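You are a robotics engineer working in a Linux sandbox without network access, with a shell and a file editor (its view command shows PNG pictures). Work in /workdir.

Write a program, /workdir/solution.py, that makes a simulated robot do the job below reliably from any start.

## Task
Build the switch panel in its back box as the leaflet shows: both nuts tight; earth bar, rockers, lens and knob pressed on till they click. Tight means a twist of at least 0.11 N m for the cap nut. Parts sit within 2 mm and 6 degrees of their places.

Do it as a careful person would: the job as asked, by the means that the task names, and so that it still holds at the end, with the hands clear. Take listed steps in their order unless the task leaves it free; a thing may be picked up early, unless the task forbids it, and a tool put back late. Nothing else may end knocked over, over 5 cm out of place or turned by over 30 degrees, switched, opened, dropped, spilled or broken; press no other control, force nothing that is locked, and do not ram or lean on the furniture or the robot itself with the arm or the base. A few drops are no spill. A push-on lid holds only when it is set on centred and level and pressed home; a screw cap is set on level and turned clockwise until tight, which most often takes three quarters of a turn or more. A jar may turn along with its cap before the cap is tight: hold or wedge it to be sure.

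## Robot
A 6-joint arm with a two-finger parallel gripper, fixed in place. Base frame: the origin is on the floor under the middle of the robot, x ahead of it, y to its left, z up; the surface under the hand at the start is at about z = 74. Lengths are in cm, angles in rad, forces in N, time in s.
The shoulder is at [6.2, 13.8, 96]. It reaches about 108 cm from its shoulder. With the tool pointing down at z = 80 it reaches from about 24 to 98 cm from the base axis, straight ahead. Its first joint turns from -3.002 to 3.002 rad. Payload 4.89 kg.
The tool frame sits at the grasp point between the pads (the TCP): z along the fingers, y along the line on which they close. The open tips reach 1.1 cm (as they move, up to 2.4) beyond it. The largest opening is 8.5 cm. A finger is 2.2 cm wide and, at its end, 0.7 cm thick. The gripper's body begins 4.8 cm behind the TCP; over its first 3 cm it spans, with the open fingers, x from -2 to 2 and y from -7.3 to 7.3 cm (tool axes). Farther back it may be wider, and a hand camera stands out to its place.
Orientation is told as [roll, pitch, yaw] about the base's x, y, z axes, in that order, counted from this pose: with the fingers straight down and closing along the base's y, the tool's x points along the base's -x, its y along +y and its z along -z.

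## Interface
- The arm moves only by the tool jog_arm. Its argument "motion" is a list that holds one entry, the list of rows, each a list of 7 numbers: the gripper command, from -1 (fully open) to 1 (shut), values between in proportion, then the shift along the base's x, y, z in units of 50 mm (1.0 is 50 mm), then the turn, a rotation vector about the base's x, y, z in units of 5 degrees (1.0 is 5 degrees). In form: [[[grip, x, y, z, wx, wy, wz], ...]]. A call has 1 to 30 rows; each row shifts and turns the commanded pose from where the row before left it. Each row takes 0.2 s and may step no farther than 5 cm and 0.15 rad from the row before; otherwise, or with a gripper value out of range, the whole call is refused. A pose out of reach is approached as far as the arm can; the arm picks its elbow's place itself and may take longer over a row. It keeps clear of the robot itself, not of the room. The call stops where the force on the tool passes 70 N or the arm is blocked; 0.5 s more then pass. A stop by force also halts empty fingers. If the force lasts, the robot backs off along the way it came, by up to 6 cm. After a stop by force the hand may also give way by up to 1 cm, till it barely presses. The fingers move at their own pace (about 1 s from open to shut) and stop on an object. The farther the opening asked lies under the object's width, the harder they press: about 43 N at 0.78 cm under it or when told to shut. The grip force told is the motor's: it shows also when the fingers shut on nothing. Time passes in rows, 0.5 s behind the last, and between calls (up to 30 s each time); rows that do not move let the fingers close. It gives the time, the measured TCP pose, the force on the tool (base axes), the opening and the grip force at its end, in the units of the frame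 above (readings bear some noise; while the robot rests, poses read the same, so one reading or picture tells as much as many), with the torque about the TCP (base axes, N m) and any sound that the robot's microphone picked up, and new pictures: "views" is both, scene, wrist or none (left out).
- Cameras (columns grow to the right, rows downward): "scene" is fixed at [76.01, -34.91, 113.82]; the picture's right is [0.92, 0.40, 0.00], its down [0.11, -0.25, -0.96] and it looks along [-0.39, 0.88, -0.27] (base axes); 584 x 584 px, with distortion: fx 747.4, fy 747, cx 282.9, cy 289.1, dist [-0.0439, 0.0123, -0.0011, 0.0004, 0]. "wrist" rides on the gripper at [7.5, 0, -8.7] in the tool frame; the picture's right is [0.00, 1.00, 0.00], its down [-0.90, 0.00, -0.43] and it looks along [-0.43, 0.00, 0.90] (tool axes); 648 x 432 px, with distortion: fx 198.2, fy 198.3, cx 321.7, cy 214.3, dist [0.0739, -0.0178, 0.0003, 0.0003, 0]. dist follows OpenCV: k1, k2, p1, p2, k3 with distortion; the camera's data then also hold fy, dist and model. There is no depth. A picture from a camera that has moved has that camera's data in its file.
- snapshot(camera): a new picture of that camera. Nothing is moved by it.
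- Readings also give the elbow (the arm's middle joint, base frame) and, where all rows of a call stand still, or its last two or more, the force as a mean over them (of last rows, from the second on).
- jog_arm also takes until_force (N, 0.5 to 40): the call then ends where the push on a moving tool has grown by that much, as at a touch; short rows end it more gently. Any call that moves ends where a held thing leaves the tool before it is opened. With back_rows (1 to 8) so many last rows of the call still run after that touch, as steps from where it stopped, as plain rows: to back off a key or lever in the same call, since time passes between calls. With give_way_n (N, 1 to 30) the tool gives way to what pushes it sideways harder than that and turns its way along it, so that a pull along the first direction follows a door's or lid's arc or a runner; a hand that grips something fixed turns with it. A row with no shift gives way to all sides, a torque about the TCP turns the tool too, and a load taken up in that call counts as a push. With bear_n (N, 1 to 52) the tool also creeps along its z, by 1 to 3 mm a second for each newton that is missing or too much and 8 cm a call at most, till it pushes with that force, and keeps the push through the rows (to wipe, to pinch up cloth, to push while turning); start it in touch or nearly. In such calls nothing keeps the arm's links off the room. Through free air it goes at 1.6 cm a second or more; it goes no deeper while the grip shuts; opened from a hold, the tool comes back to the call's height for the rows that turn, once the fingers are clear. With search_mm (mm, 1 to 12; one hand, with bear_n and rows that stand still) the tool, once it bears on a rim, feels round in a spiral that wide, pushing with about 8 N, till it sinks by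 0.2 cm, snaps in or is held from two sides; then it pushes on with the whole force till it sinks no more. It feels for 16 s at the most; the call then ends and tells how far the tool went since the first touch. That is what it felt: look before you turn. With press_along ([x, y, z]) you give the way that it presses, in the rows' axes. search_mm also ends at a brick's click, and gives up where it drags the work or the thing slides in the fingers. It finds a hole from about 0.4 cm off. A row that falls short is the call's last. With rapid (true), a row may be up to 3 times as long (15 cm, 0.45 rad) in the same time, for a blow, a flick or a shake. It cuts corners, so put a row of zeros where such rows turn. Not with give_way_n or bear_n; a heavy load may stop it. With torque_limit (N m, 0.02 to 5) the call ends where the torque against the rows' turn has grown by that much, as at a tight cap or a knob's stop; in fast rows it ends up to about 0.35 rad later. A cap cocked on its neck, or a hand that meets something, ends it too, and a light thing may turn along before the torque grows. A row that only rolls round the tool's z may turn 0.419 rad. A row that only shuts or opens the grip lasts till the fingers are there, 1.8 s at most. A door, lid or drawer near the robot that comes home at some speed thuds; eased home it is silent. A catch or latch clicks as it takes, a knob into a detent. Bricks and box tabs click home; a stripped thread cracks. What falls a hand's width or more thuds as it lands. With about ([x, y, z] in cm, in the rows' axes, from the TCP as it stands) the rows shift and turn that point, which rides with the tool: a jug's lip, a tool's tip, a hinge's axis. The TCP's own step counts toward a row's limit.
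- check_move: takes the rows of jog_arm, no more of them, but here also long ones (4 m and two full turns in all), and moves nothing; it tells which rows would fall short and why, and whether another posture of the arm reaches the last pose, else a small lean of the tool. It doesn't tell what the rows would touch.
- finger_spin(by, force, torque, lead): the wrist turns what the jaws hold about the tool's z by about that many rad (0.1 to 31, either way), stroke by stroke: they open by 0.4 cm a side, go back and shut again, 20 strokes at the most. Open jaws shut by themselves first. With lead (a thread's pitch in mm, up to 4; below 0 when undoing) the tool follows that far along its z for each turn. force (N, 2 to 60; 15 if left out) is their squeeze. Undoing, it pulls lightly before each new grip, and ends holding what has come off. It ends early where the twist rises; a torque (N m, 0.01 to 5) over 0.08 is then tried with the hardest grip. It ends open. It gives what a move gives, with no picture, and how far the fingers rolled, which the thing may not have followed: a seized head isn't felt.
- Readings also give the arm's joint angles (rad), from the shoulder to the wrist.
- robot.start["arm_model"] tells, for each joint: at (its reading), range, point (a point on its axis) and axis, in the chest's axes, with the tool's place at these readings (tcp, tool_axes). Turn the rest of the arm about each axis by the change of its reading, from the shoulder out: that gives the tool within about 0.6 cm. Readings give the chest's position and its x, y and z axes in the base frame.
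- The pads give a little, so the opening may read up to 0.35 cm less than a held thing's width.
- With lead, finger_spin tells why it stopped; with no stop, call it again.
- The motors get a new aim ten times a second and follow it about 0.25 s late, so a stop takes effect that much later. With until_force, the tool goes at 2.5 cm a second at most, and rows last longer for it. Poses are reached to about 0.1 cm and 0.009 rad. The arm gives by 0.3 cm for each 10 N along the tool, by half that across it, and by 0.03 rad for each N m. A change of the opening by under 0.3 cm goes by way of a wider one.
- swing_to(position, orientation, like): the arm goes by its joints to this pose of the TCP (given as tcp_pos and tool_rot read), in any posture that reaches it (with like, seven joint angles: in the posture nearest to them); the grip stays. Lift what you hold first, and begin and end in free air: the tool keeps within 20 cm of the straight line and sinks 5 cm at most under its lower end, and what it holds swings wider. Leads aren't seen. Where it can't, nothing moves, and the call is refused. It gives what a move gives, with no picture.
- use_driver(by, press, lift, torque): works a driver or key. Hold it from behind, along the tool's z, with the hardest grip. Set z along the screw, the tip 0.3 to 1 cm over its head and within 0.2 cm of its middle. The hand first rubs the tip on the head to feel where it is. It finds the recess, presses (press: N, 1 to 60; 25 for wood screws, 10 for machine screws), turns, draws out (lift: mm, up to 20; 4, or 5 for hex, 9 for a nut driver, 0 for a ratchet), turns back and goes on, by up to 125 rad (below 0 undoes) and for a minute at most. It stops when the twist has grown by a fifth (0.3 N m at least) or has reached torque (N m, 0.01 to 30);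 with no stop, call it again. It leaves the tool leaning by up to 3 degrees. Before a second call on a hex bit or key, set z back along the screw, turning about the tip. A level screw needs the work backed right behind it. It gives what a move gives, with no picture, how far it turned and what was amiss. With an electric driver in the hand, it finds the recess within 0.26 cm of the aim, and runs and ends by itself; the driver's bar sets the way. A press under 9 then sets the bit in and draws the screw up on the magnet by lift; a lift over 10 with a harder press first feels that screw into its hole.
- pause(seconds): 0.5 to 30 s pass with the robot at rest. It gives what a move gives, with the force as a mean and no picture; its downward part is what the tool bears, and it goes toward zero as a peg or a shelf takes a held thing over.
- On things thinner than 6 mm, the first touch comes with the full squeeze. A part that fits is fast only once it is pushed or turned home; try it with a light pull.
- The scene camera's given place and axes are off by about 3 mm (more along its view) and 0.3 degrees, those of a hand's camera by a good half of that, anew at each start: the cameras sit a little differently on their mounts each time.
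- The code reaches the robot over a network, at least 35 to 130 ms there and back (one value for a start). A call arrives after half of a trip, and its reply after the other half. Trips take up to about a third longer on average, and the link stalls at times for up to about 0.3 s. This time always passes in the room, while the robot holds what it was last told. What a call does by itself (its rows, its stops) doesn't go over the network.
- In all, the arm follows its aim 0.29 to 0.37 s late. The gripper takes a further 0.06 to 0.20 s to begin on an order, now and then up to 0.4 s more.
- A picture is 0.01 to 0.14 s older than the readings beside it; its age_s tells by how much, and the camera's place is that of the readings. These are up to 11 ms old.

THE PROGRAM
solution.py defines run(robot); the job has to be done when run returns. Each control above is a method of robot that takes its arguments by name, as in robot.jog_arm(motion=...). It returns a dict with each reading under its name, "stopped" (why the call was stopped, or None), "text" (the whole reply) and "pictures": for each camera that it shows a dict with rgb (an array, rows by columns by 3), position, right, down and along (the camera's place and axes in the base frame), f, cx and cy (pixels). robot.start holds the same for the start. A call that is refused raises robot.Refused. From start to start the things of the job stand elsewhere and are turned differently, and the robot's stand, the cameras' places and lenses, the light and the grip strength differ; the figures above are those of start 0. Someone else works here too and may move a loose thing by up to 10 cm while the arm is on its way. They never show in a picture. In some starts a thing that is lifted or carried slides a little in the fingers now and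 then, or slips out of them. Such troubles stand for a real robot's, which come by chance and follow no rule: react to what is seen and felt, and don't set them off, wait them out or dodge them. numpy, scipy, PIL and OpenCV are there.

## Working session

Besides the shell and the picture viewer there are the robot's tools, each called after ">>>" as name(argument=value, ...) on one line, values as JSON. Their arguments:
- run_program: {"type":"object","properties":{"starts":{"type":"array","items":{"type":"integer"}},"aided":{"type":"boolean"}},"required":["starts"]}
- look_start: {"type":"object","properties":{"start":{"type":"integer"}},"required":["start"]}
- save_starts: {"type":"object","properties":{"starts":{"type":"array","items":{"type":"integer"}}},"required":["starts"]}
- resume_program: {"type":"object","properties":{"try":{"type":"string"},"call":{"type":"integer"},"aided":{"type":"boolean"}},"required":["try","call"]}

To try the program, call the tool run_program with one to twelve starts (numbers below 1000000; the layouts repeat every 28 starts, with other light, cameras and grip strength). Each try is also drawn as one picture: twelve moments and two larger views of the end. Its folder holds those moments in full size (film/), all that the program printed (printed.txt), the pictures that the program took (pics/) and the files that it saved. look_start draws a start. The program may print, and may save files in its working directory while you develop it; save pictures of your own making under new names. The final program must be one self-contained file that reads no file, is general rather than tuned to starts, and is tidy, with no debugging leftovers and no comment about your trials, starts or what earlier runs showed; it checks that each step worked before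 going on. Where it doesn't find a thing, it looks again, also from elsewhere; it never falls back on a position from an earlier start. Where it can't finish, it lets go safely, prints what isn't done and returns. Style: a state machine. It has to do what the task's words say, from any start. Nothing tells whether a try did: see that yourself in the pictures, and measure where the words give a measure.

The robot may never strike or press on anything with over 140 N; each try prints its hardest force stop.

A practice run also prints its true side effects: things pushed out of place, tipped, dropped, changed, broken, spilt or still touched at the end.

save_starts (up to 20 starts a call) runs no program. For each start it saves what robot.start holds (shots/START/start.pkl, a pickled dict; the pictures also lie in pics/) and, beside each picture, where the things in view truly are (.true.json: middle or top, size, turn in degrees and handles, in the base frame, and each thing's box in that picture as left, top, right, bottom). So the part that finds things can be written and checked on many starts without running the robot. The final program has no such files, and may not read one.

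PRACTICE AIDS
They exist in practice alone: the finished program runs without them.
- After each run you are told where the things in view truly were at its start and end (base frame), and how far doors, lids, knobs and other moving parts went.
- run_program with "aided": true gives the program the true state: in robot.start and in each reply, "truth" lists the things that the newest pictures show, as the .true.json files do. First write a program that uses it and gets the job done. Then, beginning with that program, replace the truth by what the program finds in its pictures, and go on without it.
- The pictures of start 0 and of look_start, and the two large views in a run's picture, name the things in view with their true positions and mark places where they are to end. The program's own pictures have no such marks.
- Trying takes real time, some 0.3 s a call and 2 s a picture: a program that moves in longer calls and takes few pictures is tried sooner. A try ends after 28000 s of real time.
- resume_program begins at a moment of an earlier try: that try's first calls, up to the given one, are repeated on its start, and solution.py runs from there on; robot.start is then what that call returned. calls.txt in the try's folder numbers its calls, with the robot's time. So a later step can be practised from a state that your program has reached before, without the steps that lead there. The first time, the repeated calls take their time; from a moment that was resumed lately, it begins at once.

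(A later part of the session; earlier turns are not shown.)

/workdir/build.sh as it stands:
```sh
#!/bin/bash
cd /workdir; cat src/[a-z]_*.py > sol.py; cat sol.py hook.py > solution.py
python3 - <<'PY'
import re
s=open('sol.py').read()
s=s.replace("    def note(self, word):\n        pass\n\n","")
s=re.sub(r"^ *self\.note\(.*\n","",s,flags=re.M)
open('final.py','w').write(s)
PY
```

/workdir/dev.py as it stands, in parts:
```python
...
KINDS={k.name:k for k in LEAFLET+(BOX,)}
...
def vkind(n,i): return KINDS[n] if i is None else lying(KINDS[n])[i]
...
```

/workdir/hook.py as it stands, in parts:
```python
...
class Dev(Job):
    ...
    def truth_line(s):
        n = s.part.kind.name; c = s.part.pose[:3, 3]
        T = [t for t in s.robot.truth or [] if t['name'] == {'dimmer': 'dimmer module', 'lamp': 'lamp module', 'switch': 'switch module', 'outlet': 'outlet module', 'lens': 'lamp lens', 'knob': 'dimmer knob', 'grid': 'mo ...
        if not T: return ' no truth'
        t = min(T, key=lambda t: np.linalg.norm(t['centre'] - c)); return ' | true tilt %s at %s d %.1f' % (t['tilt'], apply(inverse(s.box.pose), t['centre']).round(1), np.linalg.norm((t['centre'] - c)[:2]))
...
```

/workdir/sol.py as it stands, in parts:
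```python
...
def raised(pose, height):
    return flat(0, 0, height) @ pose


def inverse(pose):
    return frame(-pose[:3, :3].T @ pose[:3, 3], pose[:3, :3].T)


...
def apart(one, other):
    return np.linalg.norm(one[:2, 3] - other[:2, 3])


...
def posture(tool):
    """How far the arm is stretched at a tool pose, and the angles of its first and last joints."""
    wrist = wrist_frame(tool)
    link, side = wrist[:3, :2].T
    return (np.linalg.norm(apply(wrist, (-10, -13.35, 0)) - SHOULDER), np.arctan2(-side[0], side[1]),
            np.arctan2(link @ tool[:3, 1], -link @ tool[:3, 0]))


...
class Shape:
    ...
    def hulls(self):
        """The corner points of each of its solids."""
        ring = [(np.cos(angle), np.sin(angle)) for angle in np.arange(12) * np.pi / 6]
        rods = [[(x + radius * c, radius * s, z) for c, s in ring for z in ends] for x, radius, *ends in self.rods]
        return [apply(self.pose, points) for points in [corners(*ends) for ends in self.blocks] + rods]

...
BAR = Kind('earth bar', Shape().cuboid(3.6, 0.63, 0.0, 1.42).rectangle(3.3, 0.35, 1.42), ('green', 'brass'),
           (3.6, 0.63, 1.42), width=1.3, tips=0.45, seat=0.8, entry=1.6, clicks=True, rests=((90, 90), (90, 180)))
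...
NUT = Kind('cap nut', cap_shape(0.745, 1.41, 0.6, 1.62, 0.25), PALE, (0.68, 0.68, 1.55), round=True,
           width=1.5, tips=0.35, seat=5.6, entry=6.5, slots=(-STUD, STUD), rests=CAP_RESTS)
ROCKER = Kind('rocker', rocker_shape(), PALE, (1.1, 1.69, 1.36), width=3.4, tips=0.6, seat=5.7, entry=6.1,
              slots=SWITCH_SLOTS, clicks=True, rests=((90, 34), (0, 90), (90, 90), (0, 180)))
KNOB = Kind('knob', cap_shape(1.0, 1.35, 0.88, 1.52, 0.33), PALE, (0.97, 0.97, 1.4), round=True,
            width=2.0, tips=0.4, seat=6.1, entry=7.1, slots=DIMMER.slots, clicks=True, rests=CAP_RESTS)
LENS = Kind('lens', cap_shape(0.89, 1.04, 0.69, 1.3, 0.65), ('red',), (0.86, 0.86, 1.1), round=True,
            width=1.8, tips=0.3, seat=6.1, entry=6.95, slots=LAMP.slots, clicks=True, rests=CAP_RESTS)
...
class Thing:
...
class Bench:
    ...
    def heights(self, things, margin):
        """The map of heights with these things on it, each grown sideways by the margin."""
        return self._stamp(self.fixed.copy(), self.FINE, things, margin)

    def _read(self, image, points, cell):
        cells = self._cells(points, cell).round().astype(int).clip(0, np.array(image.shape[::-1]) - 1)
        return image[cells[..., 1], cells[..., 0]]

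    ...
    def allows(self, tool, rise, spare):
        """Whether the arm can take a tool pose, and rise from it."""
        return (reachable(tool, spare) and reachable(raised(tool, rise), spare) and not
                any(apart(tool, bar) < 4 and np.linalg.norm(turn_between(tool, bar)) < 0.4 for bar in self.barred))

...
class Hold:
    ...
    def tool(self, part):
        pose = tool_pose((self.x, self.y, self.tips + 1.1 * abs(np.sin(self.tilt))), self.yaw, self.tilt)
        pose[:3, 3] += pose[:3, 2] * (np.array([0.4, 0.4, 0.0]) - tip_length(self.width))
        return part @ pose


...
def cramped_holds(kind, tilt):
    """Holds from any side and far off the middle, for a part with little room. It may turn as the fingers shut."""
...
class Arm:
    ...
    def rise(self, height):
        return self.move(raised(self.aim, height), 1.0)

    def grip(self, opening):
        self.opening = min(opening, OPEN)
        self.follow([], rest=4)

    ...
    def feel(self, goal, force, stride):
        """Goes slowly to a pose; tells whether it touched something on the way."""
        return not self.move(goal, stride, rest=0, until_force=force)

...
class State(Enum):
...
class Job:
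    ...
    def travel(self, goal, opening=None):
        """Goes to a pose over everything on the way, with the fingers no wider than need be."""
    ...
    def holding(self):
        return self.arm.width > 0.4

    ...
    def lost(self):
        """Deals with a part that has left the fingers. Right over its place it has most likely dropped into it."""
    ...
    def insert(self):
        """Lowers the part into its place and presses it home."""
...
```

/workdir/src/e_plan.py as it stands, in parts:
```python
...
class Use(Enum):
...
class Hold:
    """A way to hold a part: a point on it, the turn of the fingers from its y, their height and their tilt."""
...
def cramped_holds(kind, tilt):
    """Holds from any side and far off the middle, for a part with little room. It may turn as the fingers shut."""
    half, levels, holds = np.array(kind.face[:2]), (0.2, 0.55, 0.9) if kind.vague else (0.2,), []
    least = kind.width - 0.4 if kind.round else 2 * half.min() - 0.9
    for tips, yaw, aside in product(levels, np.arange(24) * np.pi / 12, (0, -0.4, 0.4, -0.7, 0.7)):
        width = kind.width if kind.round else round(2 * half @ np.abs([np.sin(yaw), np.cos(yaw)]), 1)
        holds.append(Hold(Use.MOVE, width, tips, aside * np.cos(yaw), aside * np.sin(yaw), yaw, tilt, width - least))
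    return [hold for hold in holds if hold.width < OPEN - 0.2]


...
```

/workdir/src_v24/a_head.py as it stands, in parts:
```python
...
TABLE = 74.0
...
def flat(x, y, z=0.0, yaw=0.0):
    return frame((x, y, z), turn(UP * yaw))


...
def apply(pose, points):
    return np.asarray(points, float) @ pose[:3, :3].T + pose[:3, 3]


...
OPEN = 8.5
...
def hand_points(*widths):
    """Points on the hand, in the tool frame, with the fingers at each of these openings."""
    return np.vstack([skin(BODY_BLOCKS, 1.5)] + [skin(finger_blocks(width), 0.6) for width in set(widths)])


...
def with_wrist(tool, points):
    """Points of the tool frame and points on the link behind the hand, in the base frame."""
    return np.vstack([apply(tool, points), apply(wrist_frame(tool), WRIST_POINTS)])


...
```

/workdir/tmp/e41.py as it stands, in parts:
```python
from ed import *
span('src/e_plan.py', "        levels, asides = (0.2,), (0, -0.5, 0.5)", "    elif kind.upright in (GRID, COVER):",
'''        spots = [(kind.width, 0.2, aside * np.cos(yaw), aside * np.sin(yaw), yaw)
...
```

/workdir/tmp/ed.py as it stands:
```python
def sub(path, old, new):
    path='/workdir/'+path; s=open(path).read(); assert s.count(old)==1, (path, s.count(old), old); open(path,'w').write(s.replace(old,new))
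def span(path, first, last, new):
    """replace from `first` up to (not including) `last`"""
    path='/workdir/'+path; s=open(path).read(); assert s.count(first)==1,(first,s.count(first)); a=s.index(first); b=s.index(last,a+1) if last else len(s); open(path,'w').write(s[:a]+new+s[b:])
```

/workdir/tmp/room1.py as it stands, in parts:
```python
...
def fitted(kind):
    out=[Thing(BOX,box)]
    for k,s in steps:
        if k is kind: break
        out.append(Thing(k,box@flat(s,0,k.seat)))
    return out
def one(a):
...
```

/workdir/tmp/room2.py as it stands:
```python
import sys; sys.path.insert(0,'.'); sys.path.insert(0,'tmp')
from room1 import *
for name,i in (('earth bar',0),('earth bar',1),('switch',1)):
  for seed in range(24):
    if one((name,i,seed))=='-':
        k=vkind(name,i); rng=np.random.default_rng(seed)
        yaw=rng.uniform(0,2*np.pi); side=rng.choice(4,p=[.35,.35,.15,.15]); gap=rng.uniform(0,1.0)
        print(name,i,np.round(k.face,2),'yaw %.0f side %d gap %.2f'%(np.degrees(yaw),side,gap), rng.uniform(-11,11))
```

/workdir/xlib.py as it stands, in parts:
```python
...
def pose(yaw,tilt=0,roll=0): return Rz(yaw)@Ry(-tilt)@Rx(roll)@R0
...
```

```bash
cd /workdir && cat > tmp/e42.py <<'PY'
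from ed import *
sub('src/e_plan.py', """    for tips, yaw, aside in product(levels, np.arange(24) * np.pi / 12, (0, -0.4, 0.4, -0.7, 0.7)):
""", """    asides = (0, -0.4, 0.4, -0.7, 0.7) + ((-1.1, 1.1) if half.max() > 1.5 else ())
    for tips, yaw, aside in product(levels, np.arange(24) * np.pi / 12, asides):
""")
PY
(cd tmp && python3 e42.py) && ./build.sh && cp safe_026.py solution.py && python3 tmp/room2.py; for s in 206 209 212 214; do echo "=== $s"; grep -v '^ *$' runs/030_start$s/printed.txt | awk '/cap nut @/{f=1} f' | grep -v "^   over\|^   touch\|^   held\|grasp -> CARRY\|slipped\|spun\|twist\|LOST\|search -> CHOOSE\|carry -> SEARCH" | cut -c1-120 | head -70; done
```

```text
earth bar 0 [0.71 3.6  1.26] yaw 184 side 3 gap 0.14 9.870287837019365
earth bar 0 [0.71 3.6  1.26] yaw 94 side 0 gap 0.81 -8.977849273027868
earth bar 0 [0.71 3.6  1.26] yaw 101 side 1 gap 0.12 0.4973837378165147
earth bar 0 [0.71 3.6  1.26] yaw 281 side 1 gap 0.71 -9.039846795711403
earth bar 1 [0.63 3.6  1.42] yaw 101 side 1 gap 0.12 0.4973837378165147
earth bar 1 [0.63 3.6  1.42] yaw 281 side 1 gap 0.71 -9.039846795711403
switch 1 [2.01 1.26 4.35] yaw 204 side 1 gap 0.09 -3.3422498904081
=== 206
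[217] t416 cap nut @[-0.1 -5.6] fit 3.1
   crowded 0.05
DROP near 1.3
   lump 0.51 [0.7 0.7 1.6] at [-9.3  1.1  5.7] yaw 45 | true tilt 0 at [-9.5  1.3  6.4] d 0.1
[246] t470 cap nut @[-9.3  1.1] MOVE w1.5 tilt 0.00 3.1
   examined 0 0.50 moved 0.2 | true tilt 0 at [-17.9   1.2   0.8] d 0.1
[276] t530 cap nut @[-18.    1.2] fit 3.1
DROP on 0
   lump 0.00 [0.7 0.7 1.6] at [-9.6  0.   6. ] yaw 0 | true tilt 0 at [-9.5 -0.   6.9] d 0.1
[306] t584 cap nut @[-9.6  0. ] fit 3.1
  [317] grasp -> TIGHTEN
   probe -0.03 left 1.12 off [ 0.04 -0.14] F[-0.4, 0.1, 0.2]
[329] t784 cap nut @[28.8  8.4] fit 3.1
DROP near 0.9
   lump 0.52 [0.7 0.7 1.6] at [9.1 0.7 5.9] yaw 45 | true tilt 0 at [9.5 0.9 6.4] d 0.1
[359] t839 cap nut @[9.1 0.7] MOVE w1.5 tilt 0.00 3.1
   examined 0 0.45 moved 0.1 | true tilt 0 at [11.9  9.2  0.8] d 0.0
[386] t897 cap nut @[11.9  9.2] fit 3.1
DROP near 1.0
   lump None | true tilt 87 at [25.1  3.   0.7] d 15.1
   examined 90 0.36 moved 0.0 | true tilt 87 at [25.1  3.   0.7] d 0.1
[425] t971 cap nut @[25.  3.] MOVE w1.6 tilt 0.00 2.4
   examined 90 0.45 moved 0.1 | true tilt 87 at [22.3  0.4  0.7] d 0.1
[453] t1024 cap nut @[22.2  0.4] RIGHT w1.5 tilt 0.71 3.1
  [462] grasp -> CHOOSE
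   examined 90 0.41 moved 0.3 | true tilt 87 at [22.3  0.4  0.7] d 0.4
[475] t1068 cap nut @[22.2  0.4] RIGHT w1.5 tilt 0.71 3.1
   examined 0 0.52 moved 0.1 | true tilt 0 at [20.  -0.4  0.8] d 0.2
[505] t1133 cap nut @[19.9 -0.3] fit 3.1
   [522] stopped in row 8: it sank and bears again, or is held from two sides F[-0.1, -0.2, 0.1] w1.45 []
   searched left 0.46 off [-0.1   0.03] F[-0.1, -0.2, 0.1]
   probe -0.06 left 1.26 off [0.02 0.02] F[0.6, 0.0, 0.8]
  [535] choose -> WITHDRAW
  [538] withdraw -> DONE
The panel is built.
calls 538 real 1718 cpu 42
=== 209
[224] t462 cap nut @[26.6 -9.7] fit 3.1
DROP on 0
   lump 0.00 [0.7 0.7 1.6] at [-9.6  0.   6. ] yaw 0 | true tilt 0 at [-9.7  0.1  6.9] d 0.2
[254] t518 cap nut @[-9.6  0. ] fit 3.1
  [262] grasp -> TIGHTEN
   probe -0.05 left 1.15 off [-0.    0.06] F[0.5, -0.5, 0.1]
[274] t716 cap nut @[5.4 5.2] MOVE w1.5 tilt -0.52 3.1
[289] t746 cap nut @[11.   8.1] fit 3.1
DROP on 0
   lump 0.00 [0.7 0.7 1.6] at [9.6 0.  6. ] yaw 0 | true tilt 0 at [ 9.6 -0.1  6.9] d 0.1
[322] t809 cap nut @[9.6 0. ] fit 3.1
  [330] grasp -> TIGHTEN
   probe -0.06 left 0.97 off [-0.02 -0.06] F[0.3, -0.5, 0.4]
  [343] choose -> WITHDRAW
  [346] withdraw -> DONE
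The panel is built.
calls 346 real 1330 cpu 34
=== 212
[243] t483 cap nut @[19.4 -5.5] fit 3.1
DROP near 1.3
   lump 0.51 [0.7 0.7 1.6] at [-9.2  1.2  5.7] yaw 45 | true tilt 0 at [-9.5  1.3  6.4] d 0.0
[271] t536 cap nut @[-9.2  1.2] MOVE w1.5 tilt 0.00 3.1
   examined 0 0.66 moved 0.3 | true tilt 0 at [-18.    1.3   0.8] d 0.2
[299] t593 cap nut @[-18.    1.3] fit 3.1
DROP near 0.6
   lump 0.49 [0.7 0.7 1.6] at [-9.5 -1.2  5.7] yaw 45 | true tilt 89 at [-9.9 -1.   6.4] d 0.7
[327] t644 cap nut @[-9.5 -1.2] MOVE w1.5 tilt 0.00 3.1
   examined 90 0.40 moved 0.2 | true tilt 87 at [-18.2  -1.2   0.7] d 0.2
[354] t699 cap nut @[16.7  7.2] fit 3.1
   [369] stopped in row 8: it sank and bears again, or is held from two sides F[-0.7, 1.8, 0.3] w1.47 []
   searched left 0.46 off [ 0.13 -0.09] F[-0.7, 1.8, 0.3]
   probe -0.06 left 1.05 off [-0. -0.] F[-0.1, -0.3, -0.8]
[381] t904 cap nut @[-18.2  -1.2] MOVE w1.6 tilt 0.00 3.2
   examined 90 0.61 moved 0.1 | true tilt 87 at [-18.3  -1.1   0.7] d 0.1
[411] t964 cap nut @[-18.3  -1.1] RIGHT w1.5 tilt 0.71 3.1
   examined 0 0.68 moved 0.1 | true tilt 0 at [-18.4   0.    0.8] d 0.1
[439] t1021 cap nut @[-18.4   0. ] fit 3.1
DROP near 1.2
   lump 0.59 [0.7 0.7 1.6] at [ 8.3 -0.7  5.8] yaw 45 | true tilt 65 at [ 8.1 -0.8  6.6] d 0.9
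[467] t1074 cap nut @[ 8.3 -0.7] MOVE w1.5 tilt 0.00 3.1
   examined 90 0.46 moved 0.4 | true tilt 87 at [  6.9 -11.    0.7] d 0.4
[492] t1120 cap nut @[  6.9 -11. ] RIGHT w1.5 tilt 0.71 3.1
   examined 0 0.63 moved 0.0 | true tilt 0 at [  7.3 -10.1   0.8] d 0.1
[520] t1182 cap nut @[  7.2 -10.1] fit 3.1
DROP far 3.4
   lump 0.00 [0.5 0.5 2.8] at [ 10.4 -11.4   0.2] yaw 45 | true tilt 180 at [ 10.4 -11.5   0.8] d 8.3
   examined 180 0.63 moved 0.0 | true tilt 180 at [ 10.4 -11.5   0.8] d 0.0
[561] t1264 cap nut @[ 10.4 -11.5] RIGHT w1.5 tilt 0.71 3.1
   examined 90 0.43 moved 0.3 | true tilt 87 at [ 10.7 -10.5   0.7] d 0.2
[589] t1322 cap nut @[ 10.8 -10.5] RIGHT w1.5 tilt 0.71 3.1
   examined 0 0.68 moved 0.2 | true tilt 0 at [ 11.5 -10.5   0.8] d 0.2
[615] t1372 cap nut @[ 11.5 -10.4] fit 3.1
   [629] stopped in row 8: it sank and bears again, or is held from two sides F[0.1, -0.6, 0.2] w1.48 []
   searched left 0.50 off [-0.07 -0.06] F[0.1, -0.6, 0.2]
   probe -0.03 left 1.22 off [ 0.02 -0.03] F[-0.1, -0.3, 0.6]
  [641] choose -> WITHDRAW
  [644] withdraw -> DONE
The panel is built.
calls 644 real 1944 cpu 50
=== 214
[225] t446 cap nut @[ 14.4 -16.3] fit 3.1
DROP near 0.5
   lump None | true tilt 87 at [-9.7 -1.4  6.3] d 0.9
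  [253] search -> SEARCH
   lump 0.50 [0.7 0.7 1.6] at [-9.4 -1.5  5.6] yaw 45 | true tilt 87 at [-9.7 -1.4  6.3] d 0.9
[266] t525 cap nut @[-9.4 -1.5] MOVE w1.5 tilt 0.00 3.1
   examined 90 0.59 moved 0.1 | true tilt 90 at [-9.4 -9.8  0.7] d 0.1
[293] t579 cap nut @[-9.4 -9.9] RIGHT w1.5 tilt 0.71 3.1
   examined 0 0.76 moved 0.2 | true tilt 0 at [-9.2 -8.9  0.8] d 0.2
[321] t637 cap nut @[-9.3 -8.8] fit 3.1
DROP on 0
   lump 0.00 [0.7 0.7 1.6] at [-9.6  0.   6. ] yaw 0 | true tilt 0 at [-9.6 -0.   6.9] d 0.2
[351] t692 cap nut @[-9.6  0. ] fit 3.1
  [359] grasp -> TIGHTEN
   probe -0.05 left 1.24 off [-0.03  0.09] F[-0.2, 0.8, 0.3]
[371] t889 cap nut @[22.6 -0. ] fit 3.1
DROP near 0.8
   lump 0.49 [0.7 0.7 1.6] at [ 9.  -1.3  5.7] yaw 45 | true tilt 87 at [ 9.  -1.7  6.3] d 1.1
[401] t943 cap nut @[ 9.  -1.3] MOVE w1.5 tilt 0.00 3.1
   examined 90 0.55 moved 0.2 | true tilt 87 at [ 9.1 -9.9  0.7] d 0.2
[426] t992 cap nut @[ 9.1 -9.9] RIGHT w1.5 tilt 0.71 3.1
   examined 0 0.70 moved 0.1 | true tilt 0 at [ 8.7 -8.9  0.8] d 0.1
[454] t1050 cap nut @[ 8.7 -8.9] fit 3.1
DROP near 0.7
   lump 0.53 [0.7 0.7 1.6] at [ 8.8 -1.7  5.6] yaw 45 | true tilt 90 at [ 8.7 -1.7  6.4] d 1.3
[481] t1100 cap nut @[ 8.8 -1.7] MOVE w1.5 tilt 0.00 3.1
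   examined 90 0.48 moved 0.1 | true tilt 87 at [ 7.6 -8.7  0.7] d 0.1
[508] t1155 cap nut @[ 7.5 -8.7] RIGHT w1.5 tilt 0.71 3.1
   [519] stopped in row 19: the held thing left the tool F[-0.7, 0.4, -0.3] w0.00 []
  [521] park -> SEARCH
   lump 0.00 [0.7 0.6 2.8] at [  9.5 -10.9   0. ] yaw 135 | true tilt 87 at [  9.6 -10.8   0.7] d 3.3
[532] t1200 cap nut @[  9.5 -10.9] MOVE w1.2 tilt 0.00 2.8
   examined 90 0.54 moved 0.1 | true tilt 87 at [  9.6 -11.    0.7] d 0.2
[560] t1252 cap nut @[  9.5 -11. ] MOVE w1.5 tilt 0.00 3.1
   examined 90 0.54 moved 0.1 | true tilt 87 at [  9.7 -11.    0.7] d 0.1
[586] t1299 cap nut @[  9.7 -10.9] RIGHT w1.5 tilt -0.86 3.1
   examined 0 0.76 moved 0.1 | true tilt 0 at [ 10.5 -10.9   0.8] d 0.1
[613] t1351 cap nut @[ 10.5 -10.9] fit 3.1
   probe -0.05 left 1.14 off [-0.02  0.05] F[0.9, 0.0, 0.5]
  [640] choose -> WITHDRAW
  [643] withdraw -> DONE
The panel is built.
calls 643 real 1922 cpu 46
```

```bash
cd /workdir && sed -n '/^def tip_length/,/^def hand_points/p' src/a_head.py && cat > tmp/room3.py <<'PY'
import sys; sys.path.insert(0,'.'); sys.path.insert(0,'tmp')
from room1 import *
for name,i,seed in [('earth bar',0,s) for s in range(24)]:
    if one((name,i,seed))!='-': continue
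    up=KINDS[name]; k=vkind(name,i); rng=np.random.default_rng(seed); others=fitted(up)
    yaw=rng.uniform(0,2*np.pi); side=rng.choice(4,p=[.35,.35,.15,.15]); gap=rng.uniform(0,1.0)
    P=apply(flat(0,0,0,yaw),np.vstack(k.shape.hulls())); P=P[P[:,2]<1.3]
    if side<2: s=(-1,1)[side]; u=rng.uniform(-11,11); v=s*(4.09+gap+(-s*P[:,1]).max())
    else: s=(-1,1)[side-2]; v=rng.uniform(-3,3); u=s*(12.5+gap+(-s*P[:,0]).max())
    part=Thing(k,box@flat(u,v,0,yaw)); H=b.heights(others,.15); best=[]
    for tilt in (0,.26,-.26,.52,-.52):
        for h in cramped_holds(k,tilt):
            t=h.tool(part.pose)
            if b.allows(t,3,.5):
                pts=with_wrist(t,hand_points(h.least,h.width,round(min(h.width+.8,OPEN),1)))
                o=b._read(H,pts,b.FINE)+TABLE-pts[:,2]; best.append((round(o.max(),2),h.width,round(h.least,1),round(np.degrees(h.yaw)),round(h.x,1),round(h.y,1),tilt,apply(b.back,pts[o.argmax()]).round(1).tolist()))
    print(round(u,1),round(v,1),round(np.degrees(yaw)),sorted(best)[:2])
PY
python3 tmp/room3.py
```

```text
def tip_length(width):
    """How far the finger tips reach beyond the TCP at an opening."""
    return np.sqrt(5.75 ** 2 - (min(width, OPEN) / 2 - 0.57) ** 2) - 3.3


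def finger_blocks(width):
    """The fingers and their links as blocks in the tool frame."""
    tip, half = tip_length(width), min(width, OPEN) / 2
    slices = [(wide, half + thick, tip - back, tip - front) for wide, thick, front, back in FINGER]
    swing = 0.7 - np.arcsin((half - 0.57) / 5.75)
    knuckle = np.array([3.8 + 3.18 * np.cos(swing - 0.13), 3.18 * np.sin(swing - 0.13) - 8.35])
    link = np.linspace((half + 3.2, tip - 4.7), knuckle + (0, 0.4), 5)
    slices += [(1.2, max(near[0], far[0]), min(far[1], knuckle[1]) - 0.8, near[1]) for near, far in zip(link, link[1:])]
    return [block(2.0, 3.8, -9.0, -4.8)] + [block(wide, (out - half) / 2, back, front, y=side * (out + half) / 2)
                                            for side, (wide, out, back, front) in product((-1, 1), slices)]


BODY_BLOCKS = [block(3.8, 3.8, -30.5, -7.8),              # palm and wrist
               block(3.2, 1.6, -12.5, -7.9, x=6.7),       # camera
               block(1.6, 2.0, -11.7, -7.5, x=-5.1)]      # cable box


def skin(blocks, spacing):
    """Points spread over the faces of blocks."""
    points = []
    for low, high in np.array(blocks):
        lines = [np.linspace(a, b, 1 + int(np.ceil((b - a) / spacing))) for a, b in zip(low, high)]
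        grid = np.stack(np.meshgrid(*lines), -1).reshape(-1, 3)
        points.append(grid[(np.isclose(grid, low) | np.isclose(grid, high)).any(1)])
    return np.vstack(points)


@lru_cache(maxsize=None)
def hand_points(*widths):
13.6 2.7 184 [(np.float64(0.18), np.float64(4.8), np.float64(0.5), 60, np.float64(-0.6), np.float64(-1.0), 0.52, [11.6, 4.1, 1.0]), (np.float64(0.18), np.float64(4.8), np.float64(0.5), 240, np.float64(-0.6), np.float64(-1.0), -0.52, [11.6, 4.1, 1.0])]
-9.0 -5.9 94 [(np.float64(0.45), np.float64(6.1), np.float64(0.5), 135, np.float64(-0.8), np.float64(0.8), -0.52, [-12.5, -4.0, 0.7]), (np.float64(0.45), np.float64(6.1), np.float64(0.5), 315, np.float64(-0.8), np.float64(0.8), 0.52, [-12.5, -4.0, 0.7])]
0.5 5.6 101 [(np.float64(0.45), np.float64(6.1), np.float64(0.5), 135, np.float64(0.8), np.float64(-0.8), 0.52, [4.2, 4.2, 0.7]), (np.float64(0.45), np.float64(6.1), np.float64(0.5), 315, np.float64(0.8), np.float64(-0.8), -0.52, [4.2, 4.2, 0.7])]
-9.0 6.2 281 [(np.float64(0.28), np.float64(6.1), np.float64(0.5), 135, np.float64(-0.8), np.float64(0.8), -0.52, [-7.3, 6.9, -0.3]), (np.float64(0.28), np.float64(6.1), np.float64(0.5), 135, np.float64(-0.5), np.float64(0.5), -0.52, [-7.5, 6.6, -0.3])]
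```

```bash
cd /workdir && cat > tmp/e43.py <<'PY'
from ed import *
span('src/e_plan.py', "    half, levels, holds = np.array(kind.face[:2])", "    return [hold for hold in holds if hold.width < OPEN - 0.2]",
'''    sides, levels, holds = 2 * np.array(kind.face[:2]), (0.2, 0.55, 0.9) if kind.vague else (0.2,), []
    asides = (0, -0.4, 0.4, -0.7, 0.7) + ((-1.1, 1.1) if sides.max() > 3 else ())
    for tips, yaw, aside in product(levels, np.arange(24) * np.pi / 12, asides):
        shares = np.abs([np.sin(yaw), np.cos(yaw)])
        width = kind.width if kind.round else round(sides @ shares, 1)
        slack = 0.4 if kind.round else 0.9 + max(0.0, width - sides[shares.argmax()])
        holds.append(Hold(Use.MOVE, width, tips, aside * np.cos(yaw), aside * np.sin(yaw), yaw, tilt, slack))
''')
PY
(cd tmp && python3 e43.py) && ./build.sh && cp safe_026.py solution.py && python3 tmp/room3.py; python3 tmp/room1.py | grep -- "'-'"
```

```text
-9.0 -5.9 94 [(np.float64(0.02), np.float64(7.2), np.float64(6.3), 0, np.float64(-1.1), np.float64(-0.0), 0.52, [-4.9, -7.3, -0.0]), (np.float64(0.02), np.float64(7.2), np.float64(6.3), 0, np.float64(-0.7), np.float64(-0.0), 0.52, [-4.9, -6.9, -0.0])]
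0.5 5.6 101 [(np.float64(0.04), np.float64(7.2), np.float64(6.3), 0, np.float64(0.7), np.float64(0.0), -0.26, [4.1, 7.9, -0.0]), (np.float64(0.04), np.float64(7.2), np.float64(6.3), 0, np.float64(1.1), np.float64(0.0), -0.26, [4.0, 8.3, -0.0])]
-9.0 6.2 281 [(np.float64(0.02), np.float64(7.2), np.float64(6.3), 180, np.float64(-1.1), np.float64(0.0), 0.52, [-5.3, 7.4, -0.0]), (np.float64(0.02), np.float64(7.2), np.float64(6.3), 180, np.float64(-0.7), np.float64(0.0), 0.52, [-5.2, 7.0, -0.0])]
earth bar 0 (90, 90) {'-': 3, 'C': 1, 'M': 17, 'U': 3}
earth bar 1 (90, 180) {'-': 2, 'M': 15, 'U': 7}
```

```bash
cd /workdir && cat > tmp/e44.py <<'PY'
from ed import *
sub('src/e_plan.py', "(0.2, 0.55, 0.9) if kind.vague else (0.2,), []", "(0.2, 0.55, 0.9) if kind.vague else (0.2, 0.55), []")
PY
(cd tmp && python3 e44.py) && ./build.sh && cp safe_026.py solution.py && python3 tmp/room3.py; python3 tmp/room1.py | grep -- "'-'"; sed -n '/^def cramped_holds/,/^def hover/p' final.py
```

```text
def cramped_holds(kind, tilt):
    """Holds from any side and far off the middle, for a part with little room. It may turn as the fingers shut."""
    sides, levels, holds = 2 * np.array(kind.face[:2]), (0.2, 0.55, 0.9) if kind.vague else (0.2, 0.55), []
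    asides = (0, -0.4, 0.4, -0.7, 0.7) + ((-1.1, 1.1) if sides.max() > 3 else ())
    for tips, yaw, aside in product(levels, np.arange(24) * np.pi / 12, asides):
        shares = np.abs([np.sin(yaw), np.cos(yaw)])
        width = kind.width if kind.round else round(sides @ shares, 1)
        slack = 0.4 if kind.round else 0.9 + max(0.0, width - sides[shares.argmax()])
        holds.append(Hold(Use.MOVE, width, tips, aside * np.cos(yaw), aside * np.sin(yaw), yaw, tilt, slack))
    return [hold for hold in holds if hold.width < OPEN - 0.2]


def hover_height(kind, hold):
```

```bash
cd /workdir && cat > tmp/cradledrop.py <<'PY'

class Trial(Dev):
    cut = False
    def choose(s):
        if not s.cut:
            s.cut = True; s.rng = np.random.default_rng(int(s.overview.image.sum())); s.dropped = False
            s.todo = [(BAR, ROCKER, KNOB, LENS, NUT)[i] for i in s.rng.permutation(5)]
            s.front()
        if s.done: return State.WITHDRAW
        return super().choose()
    done = False
    def front(s):
        if not s.todo: s.done = True; return
        k = s.todo.pop(0); s.steps.sort(key=lambda st: st[0] is not k); s.dropped = False; s.tries.clear(); s.barred.clear()
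    def park(s):
        r = super().park()
        if getattr(s, 'finish', False) and r is State.CHOOSE: s.finish = False; s.front()
        return r
    def carry(s):
        arm, rng, kind = s.arm, s.rng, s.part.kind
        if s.dropped:
            print('RECOVERED', kind.name); s.finish = True
            return State.PARK
        s.dropped = True
        for _ in range(20):
            side = rng.choice((-1, 1)); u = rng.uniform(-9, 9); yaw = rng.uniform(-.25, .25)
            if kind is BAR: place = s.box.pose @ flat(u, side * 5.9, 0.9, yaw * .3)
            else: place = s.box.pose @ flat(u, side * (4.35 + (kind is ROCKER) * .1), 1.5, np.pi / 2 + yaw * .5)
            if all(apart(place, t.pose) > 5 + t.kind.face[0] for t in s.loose if t is not s.part) or _ == 19: break
        tools = [place @ flat(0, 0, 0, y - s.hold.yaw) @ inverse(s.held) for y in (0, np.pi)]
        goal = min(tools, key=lambda tool: abs(posture(tool)[2]))
        if kind is BAR: goal = raised(goal, 3.4); goal[:3, 3] += s.box.pose[:3, 1] * side * -1.6
        if s.travel(raised(goal, 5)) and s.holding():
            arm.feel(goal, 3, .25); print('DROP', kind.name, 'side', side); arm.grip(s.hold.width + 1.4); arm.rise(4)
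        return s.lost()
    def note(s, word):
        if word.startswith('lump'): print('   ' + word + s.truth_line()); return
        super().note(word)
    def options(s, parts):
        for o in super().options(parts):
            if o[2] and o[2][0].use is Use.MOVE: h = o[2][0]; print('   hold yaw %.0f xy %.1f %.1f tips %.2f slack %.1f' % (np.degrees(h.yaw), h.x, h.y, h.tips, h.slack))
            yield o
PY
cat sol.py hook.py tmp/cradledrop.py > solution.py
```

```text
(no output)
```

>>> run_program(starts=[215,216,217,218], aided=true)

```text
start 215: the program ran to its end; ended at 82 s after 35 calls; force stops 0; side effects: none; picture: runs/031_start215/film.png
truly, at the start (base frame, cm): module grid middle [42.5, 53.7, 74.4], turned -51.0 degrees; lamp module middle [40.0, 97.0, 76.1], turned -125.0 degrees; switch module middle [25.4, 60.8, 75.7], turned -65.0 degrees; switch module middle [16.2, 80.4, 75.7], turned 139.0 degrees; switch module middle [39.6, 86.6, 75.7], turned -158.0 degrees; dimmer module middle [24.8, 74.6, 76.2], turned 175.0 degrees; outlet module middle [19.5, 89.6, 75.7], turned -163.0 degrees; cover plate middle [53.0, 71.2, 74.4], turned -49.0 degrees; earth bar middle [61.4, 52.5, 74.7], turned -97.0 degrees; cap nut middle [38.5, 45.2, 74.8], turned 169.0 degrees; cap nut middle [47.7, 36.5, 74.8], turned -59.0 degrees; rocker middle [78.5, 52.2, 74.7], turned -142.0 degrees; rocker middle [53.3, 43.7, 74.7], turned 40.0 degrees; rocker middle [66.7, 60.1, 74.7], turned -140.0 degrees; lamp lens middle [55.6, 38.6, 74.6], turned 4.0 degrees; dimmer knob middle [28.8, 56.5, 74.7], turned 72.0 degrees
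truly, at the end (base frame, cm): module grid middle [42.5, 53.7, 74.4], turned -51.0 degrees; lamp module middle [40.0, 97.0, 76.1], turned -125.0 degrees; switch module middle [25.4, 60.8, 75.7], turned -65.0 degrees; switch module middle [16.2, 80.4, 75.7], turned 139.0 degrees; switch module middle [39.6, 86.6, 75.7], turned -158.0 degrees; dimmer module middle [24.8, 74.6, 76.2], turned 175.0 degrees; outlet module middle [19.5, 89.6, 75.7], turned -163.0 degrees; cover plate middle [53.0, 71.2, 74.4], turned -49.0 degrees; earth bar middle [61.4, 52.5, 74.7], turned -97.0 degrees; cap nut middle [38.5, 45.2, 74.8], turned 169.0 degrees; cap nut middle [47.7, 36.5, 74.8], turned -59.0 degrees; rocker middle [78.5, 52.2, 74.7], turned -142.0 degrees; rocker middle [53.3, 43.7, 74.7], turned 40.0 degrees; rocker middle [66.7, 60.1, 74.7], turned -140.0 degrees; lamp lens middle [55.6, 38.6, 74.6], turned 4.0 degrees; dimmer knob middle [28.8, 56.5, 74.7], turned 72.0 degrees
dimmer, lamp, cover, cap nut, cap nut, rocker, rocker, rocker, knob, lens.
                                                                                                                                                                                                                                                                                                                                                                                                                                                                                                                                                                                                                                                                                                                                                                                                                                                                                                                                                                                                                                                                                                                                                                                                                                                                                                                                                                                  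                                                                                                                                                                                                                                                                                                                                                                                                                                                                                                                                                                                                                                                                                                                                                                                                                                                                                                                                                                                                                                                                                                              
calls 35 real 90 cpu 21

start 216: the program ran to its end; ended at 82 s after 35 calls; force stops 0; side effects: none; picture: runs/031_start216/film.png
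truly, at the start (base frame, cm): module grid middle [35.2, 52.1, 74.4], turned -45.0 degrees; lamp module middle [59.1, 49.6, 76.1], turned 61.0 degrees; switch module middle [34.5, 91.2, 75.7], turned -35.0 degrees; switch module middle [28.3, 66.2, 75.7], turned -135.0 degrees; switch module middle [15.2, 78.4, 75.7], turned -29.0 degrees; dimmer module middle [16.5, 70.5, 76.2], turned -75.0 degrees; outlet module middle [28.6, 78.3, 75.7], turned 167.0 degrees; cover plate middle [44.2, 74.7, 74.4], turned -46.0 degrees; earth bar middle [62.2, 55.9, 74.7], turned -69.0 degrees; cap nut middle [31.9, 46.8, 74.8], turned -72.0 degrees; cap nut middle [28.7, 50.2, 74.8], turned -4.0 degrees; rocker middle [55.9, 27.3, 74.7], turned -131.0 degrees; rocker middle [52.4, 43.7, 74.7], turned 151.0 degrees; rocker middle [48.4, 34.9, 74.7], turned -15.0 degrees; lamp lens middle [43.7, 39.7, 74.6], turned -103.0 degrees; dimmer knob middle [62.6, 45.3, 74.7], turned 165.0 degrees
truly, at the end (base frame, cm): module grid middle [35.2, 52.1, 74.4], turned -45.0 degrees; lamp module middle [59.1, 49.6, 76.1], turned 61.0 degrees; switch module middle [34.5, 91.2, 75.7], turned -35.0 degrees; switch module middle [28.3, 66.2, 75.7], turned -135.0 degrees; switch module middle [15.2, 78.4, 75.7], turned -29.0 degrees; dimmer module middle [16.5, 70.5, 76.2], turned -75.0 degrees; outlet module middle [28.6, 78.3, 75.7], turned 167.0 degrees; cover plate middle [44.2, 74.7, 74.4], turned -46.0 degrees; earth bar middle [62.2, 55.9, 74.7], turned -69.0 degrees; cap nut middle [31.9, 46.8, 74.8], turned -72.0 degrees; cap nut middle [28.7, 50.2, 74.8], turned -4.0 degrees; rocker middle [55.9, 27.3, 74.7], turned -131.0 degrees; rocker middle [52.4, 43.7, 74.7], turned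 151.0 degrees; rocker middle [48.4, 34.9, 74.7], turned -15.0 degrees; lamp lens middle [43.7, 39.7, 74.6], turned -103.0 degrees; dimmer knob middle [62.6, 45.3, 74.7], turned 165.0 degrees
tlet, dimmer, lamp, cover, cap nut, cap nut, rocker, rocker, rocker, knob.
                                                                                                                                                                                                                                                                                                                                                                                                                                                                                                                                                                                                                                                                                                                                                                                                                                                                                                                                                                                                                                                                                                                                                                                                                                                                                                                                                                                                                                                                                                                                                                                                                                                                                                                                                                                                                                                                                                                                                                                                                                                                                                                                                                                                                     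                                                                                                                                                                                                                                                                           
calls 35 real 88 cpu 21

start 217: the program ran to its end; ended at 82 s after 35 calls; force stops 0; side effects: none; picture: runs/031_start217/film.png
truly, at the start (base frame, cm): module grid middle [37.9, 55.6, 74.4], turned 139.0 degrees; lamp module middle [42.0, 87.4, 76.1], turned 20.0 degrees; switch module middle [31.7, 86.5, 75.7], turned -32.0 degrees; switch module middle [22.5, 72.3, 75.7], turned -112.0 degrees; switch module middle [28.1, 75.8, 75.7], turned -65.0 degrees; dimmer module middle [35.9, 69.2, 76.2], turned 132.0 degrees; outlet module middle [28.1, 66.7, 75.7], turned 165.0 degrees; cover plate middle [56.6, 76.3, 74.4], turned -48.0 degrees; earth bar middle [78.1, 57.8, 74.7], turned -131.0 degrees; cap nut middle [56.4, 50.8, 74.8], turned 31.0 degrees; cap nut middle [62.8, 51.0, 74.8], turned 127.0 degrees; rocker middle [64.6, 40.0, 74.7], turned 137.0 degrees; rocker middle [60.5, 45.5, 74.7], turned 19.0 degrees; rocker middle [51.4, 45.4, 74.7], turned -80.0 degrees; lamp lens middle [67.2, 44.5, 74.6], turned -175.0 degrees; dimmer knob middle [66.1, 58.0, 74.7], turned -151.0 degrees
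truly, at the end (base frame, cm): module grid middle [37.9, 55.6, 74.4], turned 139.0 degrees; lamp module middle [42.0, 87.4, 76.1], turned 20.0 degrees; switch module middle [31.7, 86.5, 75.7], turned -32.0 degrees; switch module middle [22.5, 72.3, 75.7], turned -112.0 degrees; switch module middle [28.1, 75.8, 75.7], turned -65.0 degrees; dimmer module middle [35.9, 69.2, 76.2], turned 132.0 degrees; outlet module middle [28.1, 66.7, 75.7], turned 165.0 degrees; cover plate middle [56.6, 76.3, 74.4], turned -48.0 degrees; earth bar middle [78.1, 57.8, 74.7], turned -131.0 degrees; cap nut middle [56.4, 50.8, 74.8], turned 31.0 degrees; cap nut middle [62.8, 51.0, 74.8], turned 127.0 degrees; rocker middle [64.6, 40.0, 74.7], turned 137.0 degrees; rocker middle [60.5, 45.5, 74.7], turned 19.0 degrees; rocker middle [51.4, 45.4, 74.7], turned -80.0 degrees; lamp lens middle [67.2, 44.5, 74.6], turned -175.0 degrees; dimmer knob middle [66.1, 58.0, 74.7], turned -151.0 degrees
tlet, dimmer, lamp, cover, cap nut, cap nut, rocker, rocker, rocker, knob.
                                                                                                                                                                                                                                                                                                                                                                                                                                                                                                                                                                                                                                                                                                                                                                                                                                                                                                                                                                                                                                                                                                                                                                                                                                                                                                                                                                                  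                                                                                                                                                                                                                                                                                                                                                                                                                                                                                                                                                                                                                                                                                                                                                                                                                                                                                                                                                                                                                                                                                                              
calls 35 real 91 cpu 22

start 218: the program ran to its end; ended at 82 s after 35 calls; force stops 0; side effects: none; picture: runs/031_start218/film.png
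truly, at the start (base frame, cm): module grid middle [44.4, -43.6, 74.4], turned -137.0 degrees; lamp module middle [61.8, -30.7, 76.1], turned 150.0 degrees; switch module middle [57.9, -42.4, 75.7], turned 102.0 degrees; switch module middle [78.3, -48.3, 75.7], turned -79.0 degrees; switch module middle [68.8, -44.7, 75.7], turned -172.0 degrees; dimmer module middle [56.8, -27.3, 76.2], turned -92.0 degrees; outlet module middle [38.3, -39.6, 75.7], turned 168.0 degrees; cover plate middle [57.1, -60.1, 74.4], turned -134.0 degrees; earth bar middle [25.0, -77.3, 74.7], turned -54.0 degrees; cap nut middle [51.1, -30.8, 74.8], turned -150.0 degrees; cap nut middle [36.9, -87.7, 74.8], turned -119.0 degrees; rocker middle [36.4, -75.1, 74.7], turned -20.0 degrees; rocker middle [39.0, -82.5, 74.7], turned -28.0 degrees; rocker middle [15.5, -76.0, 74.7], turned -103.0 degrees; lamp lens middle [25.4, -65.0, 74.6], turned -77.0 degrees; dimmer knob middle [29.5, -74.1, 74.7], turned 39.0 degrees
truly, at the end (base frame, cm): module grid middle [44.4, -43.6, 74.4], turned -137.0 degrees; lamp module middle [61.8, -30.7, 76.1], turned 150.0 degrees; switch module middle [57.9, -42.4, 75.7], turned 102.0 degrees; switch module middle [78.3, -48.3, 75.7], turned -79.0 degrees; switch module middle [68.8, -44.7, 75.7], turned -172.0 degrees; dimmer module middle [56.8, -27.3, 76.2], turned -92.0 degrees; outlet module middle [38.3, -39.6, 75.7], turned 168.0 degrees; cover plate middle [57.1, -60.1, 74.4], turned -134.0 degrees; earth bar middle [25.0, -77.3, 74.7], turned -54.0 degrees; cap nut middle [51.1, -30.8, 74.8], turned -150.0 degrees; cap nut middle [36.9, -87.7, 74.8], turned -119.0 degrees; rocker middle [36.4, -75.1, 74.7], turned -20.0 degrees; rocker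 middle [39.0, -82.5, 74.7], turned -28.0 degrees; rocker middle [15.5, -76.0, 74.7], turned -103.0 degrees; lamp lens middle [25.4, -65.0, 74.6], turned -77.0 degrees; dimmer knob middle [29.5, -74.1, 74.7], turned 39.0 degrees
dimmer, lamp, cover, cap nut, cap nut, rocker, rocker, rocker, knob, lens.
                                                                                                                                                                                                                                                                                                                                                                                                                                                                                                                                                                                                                                                                                                                                                                                                                                                                                                                                                                                                                                                                                                                                                                                                                                                                                                                                                                                                                                                                                                                                                                                                                                                                                                                                                                                                                                                                                                                                                                                                                                                                                                                                                                                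                                                                                                                                                                                                                                                                                                                
calls 35 real 87 cpu 20
```

```bash
cd /workdir && sed -i 's/s\.done/s.ended/g; s/^    done = False/    ended = False/' tmp/cradledrop.py && cat sol.py hook.py tmp/cradledrop.py > solution.py
```

```text
(no output)
```

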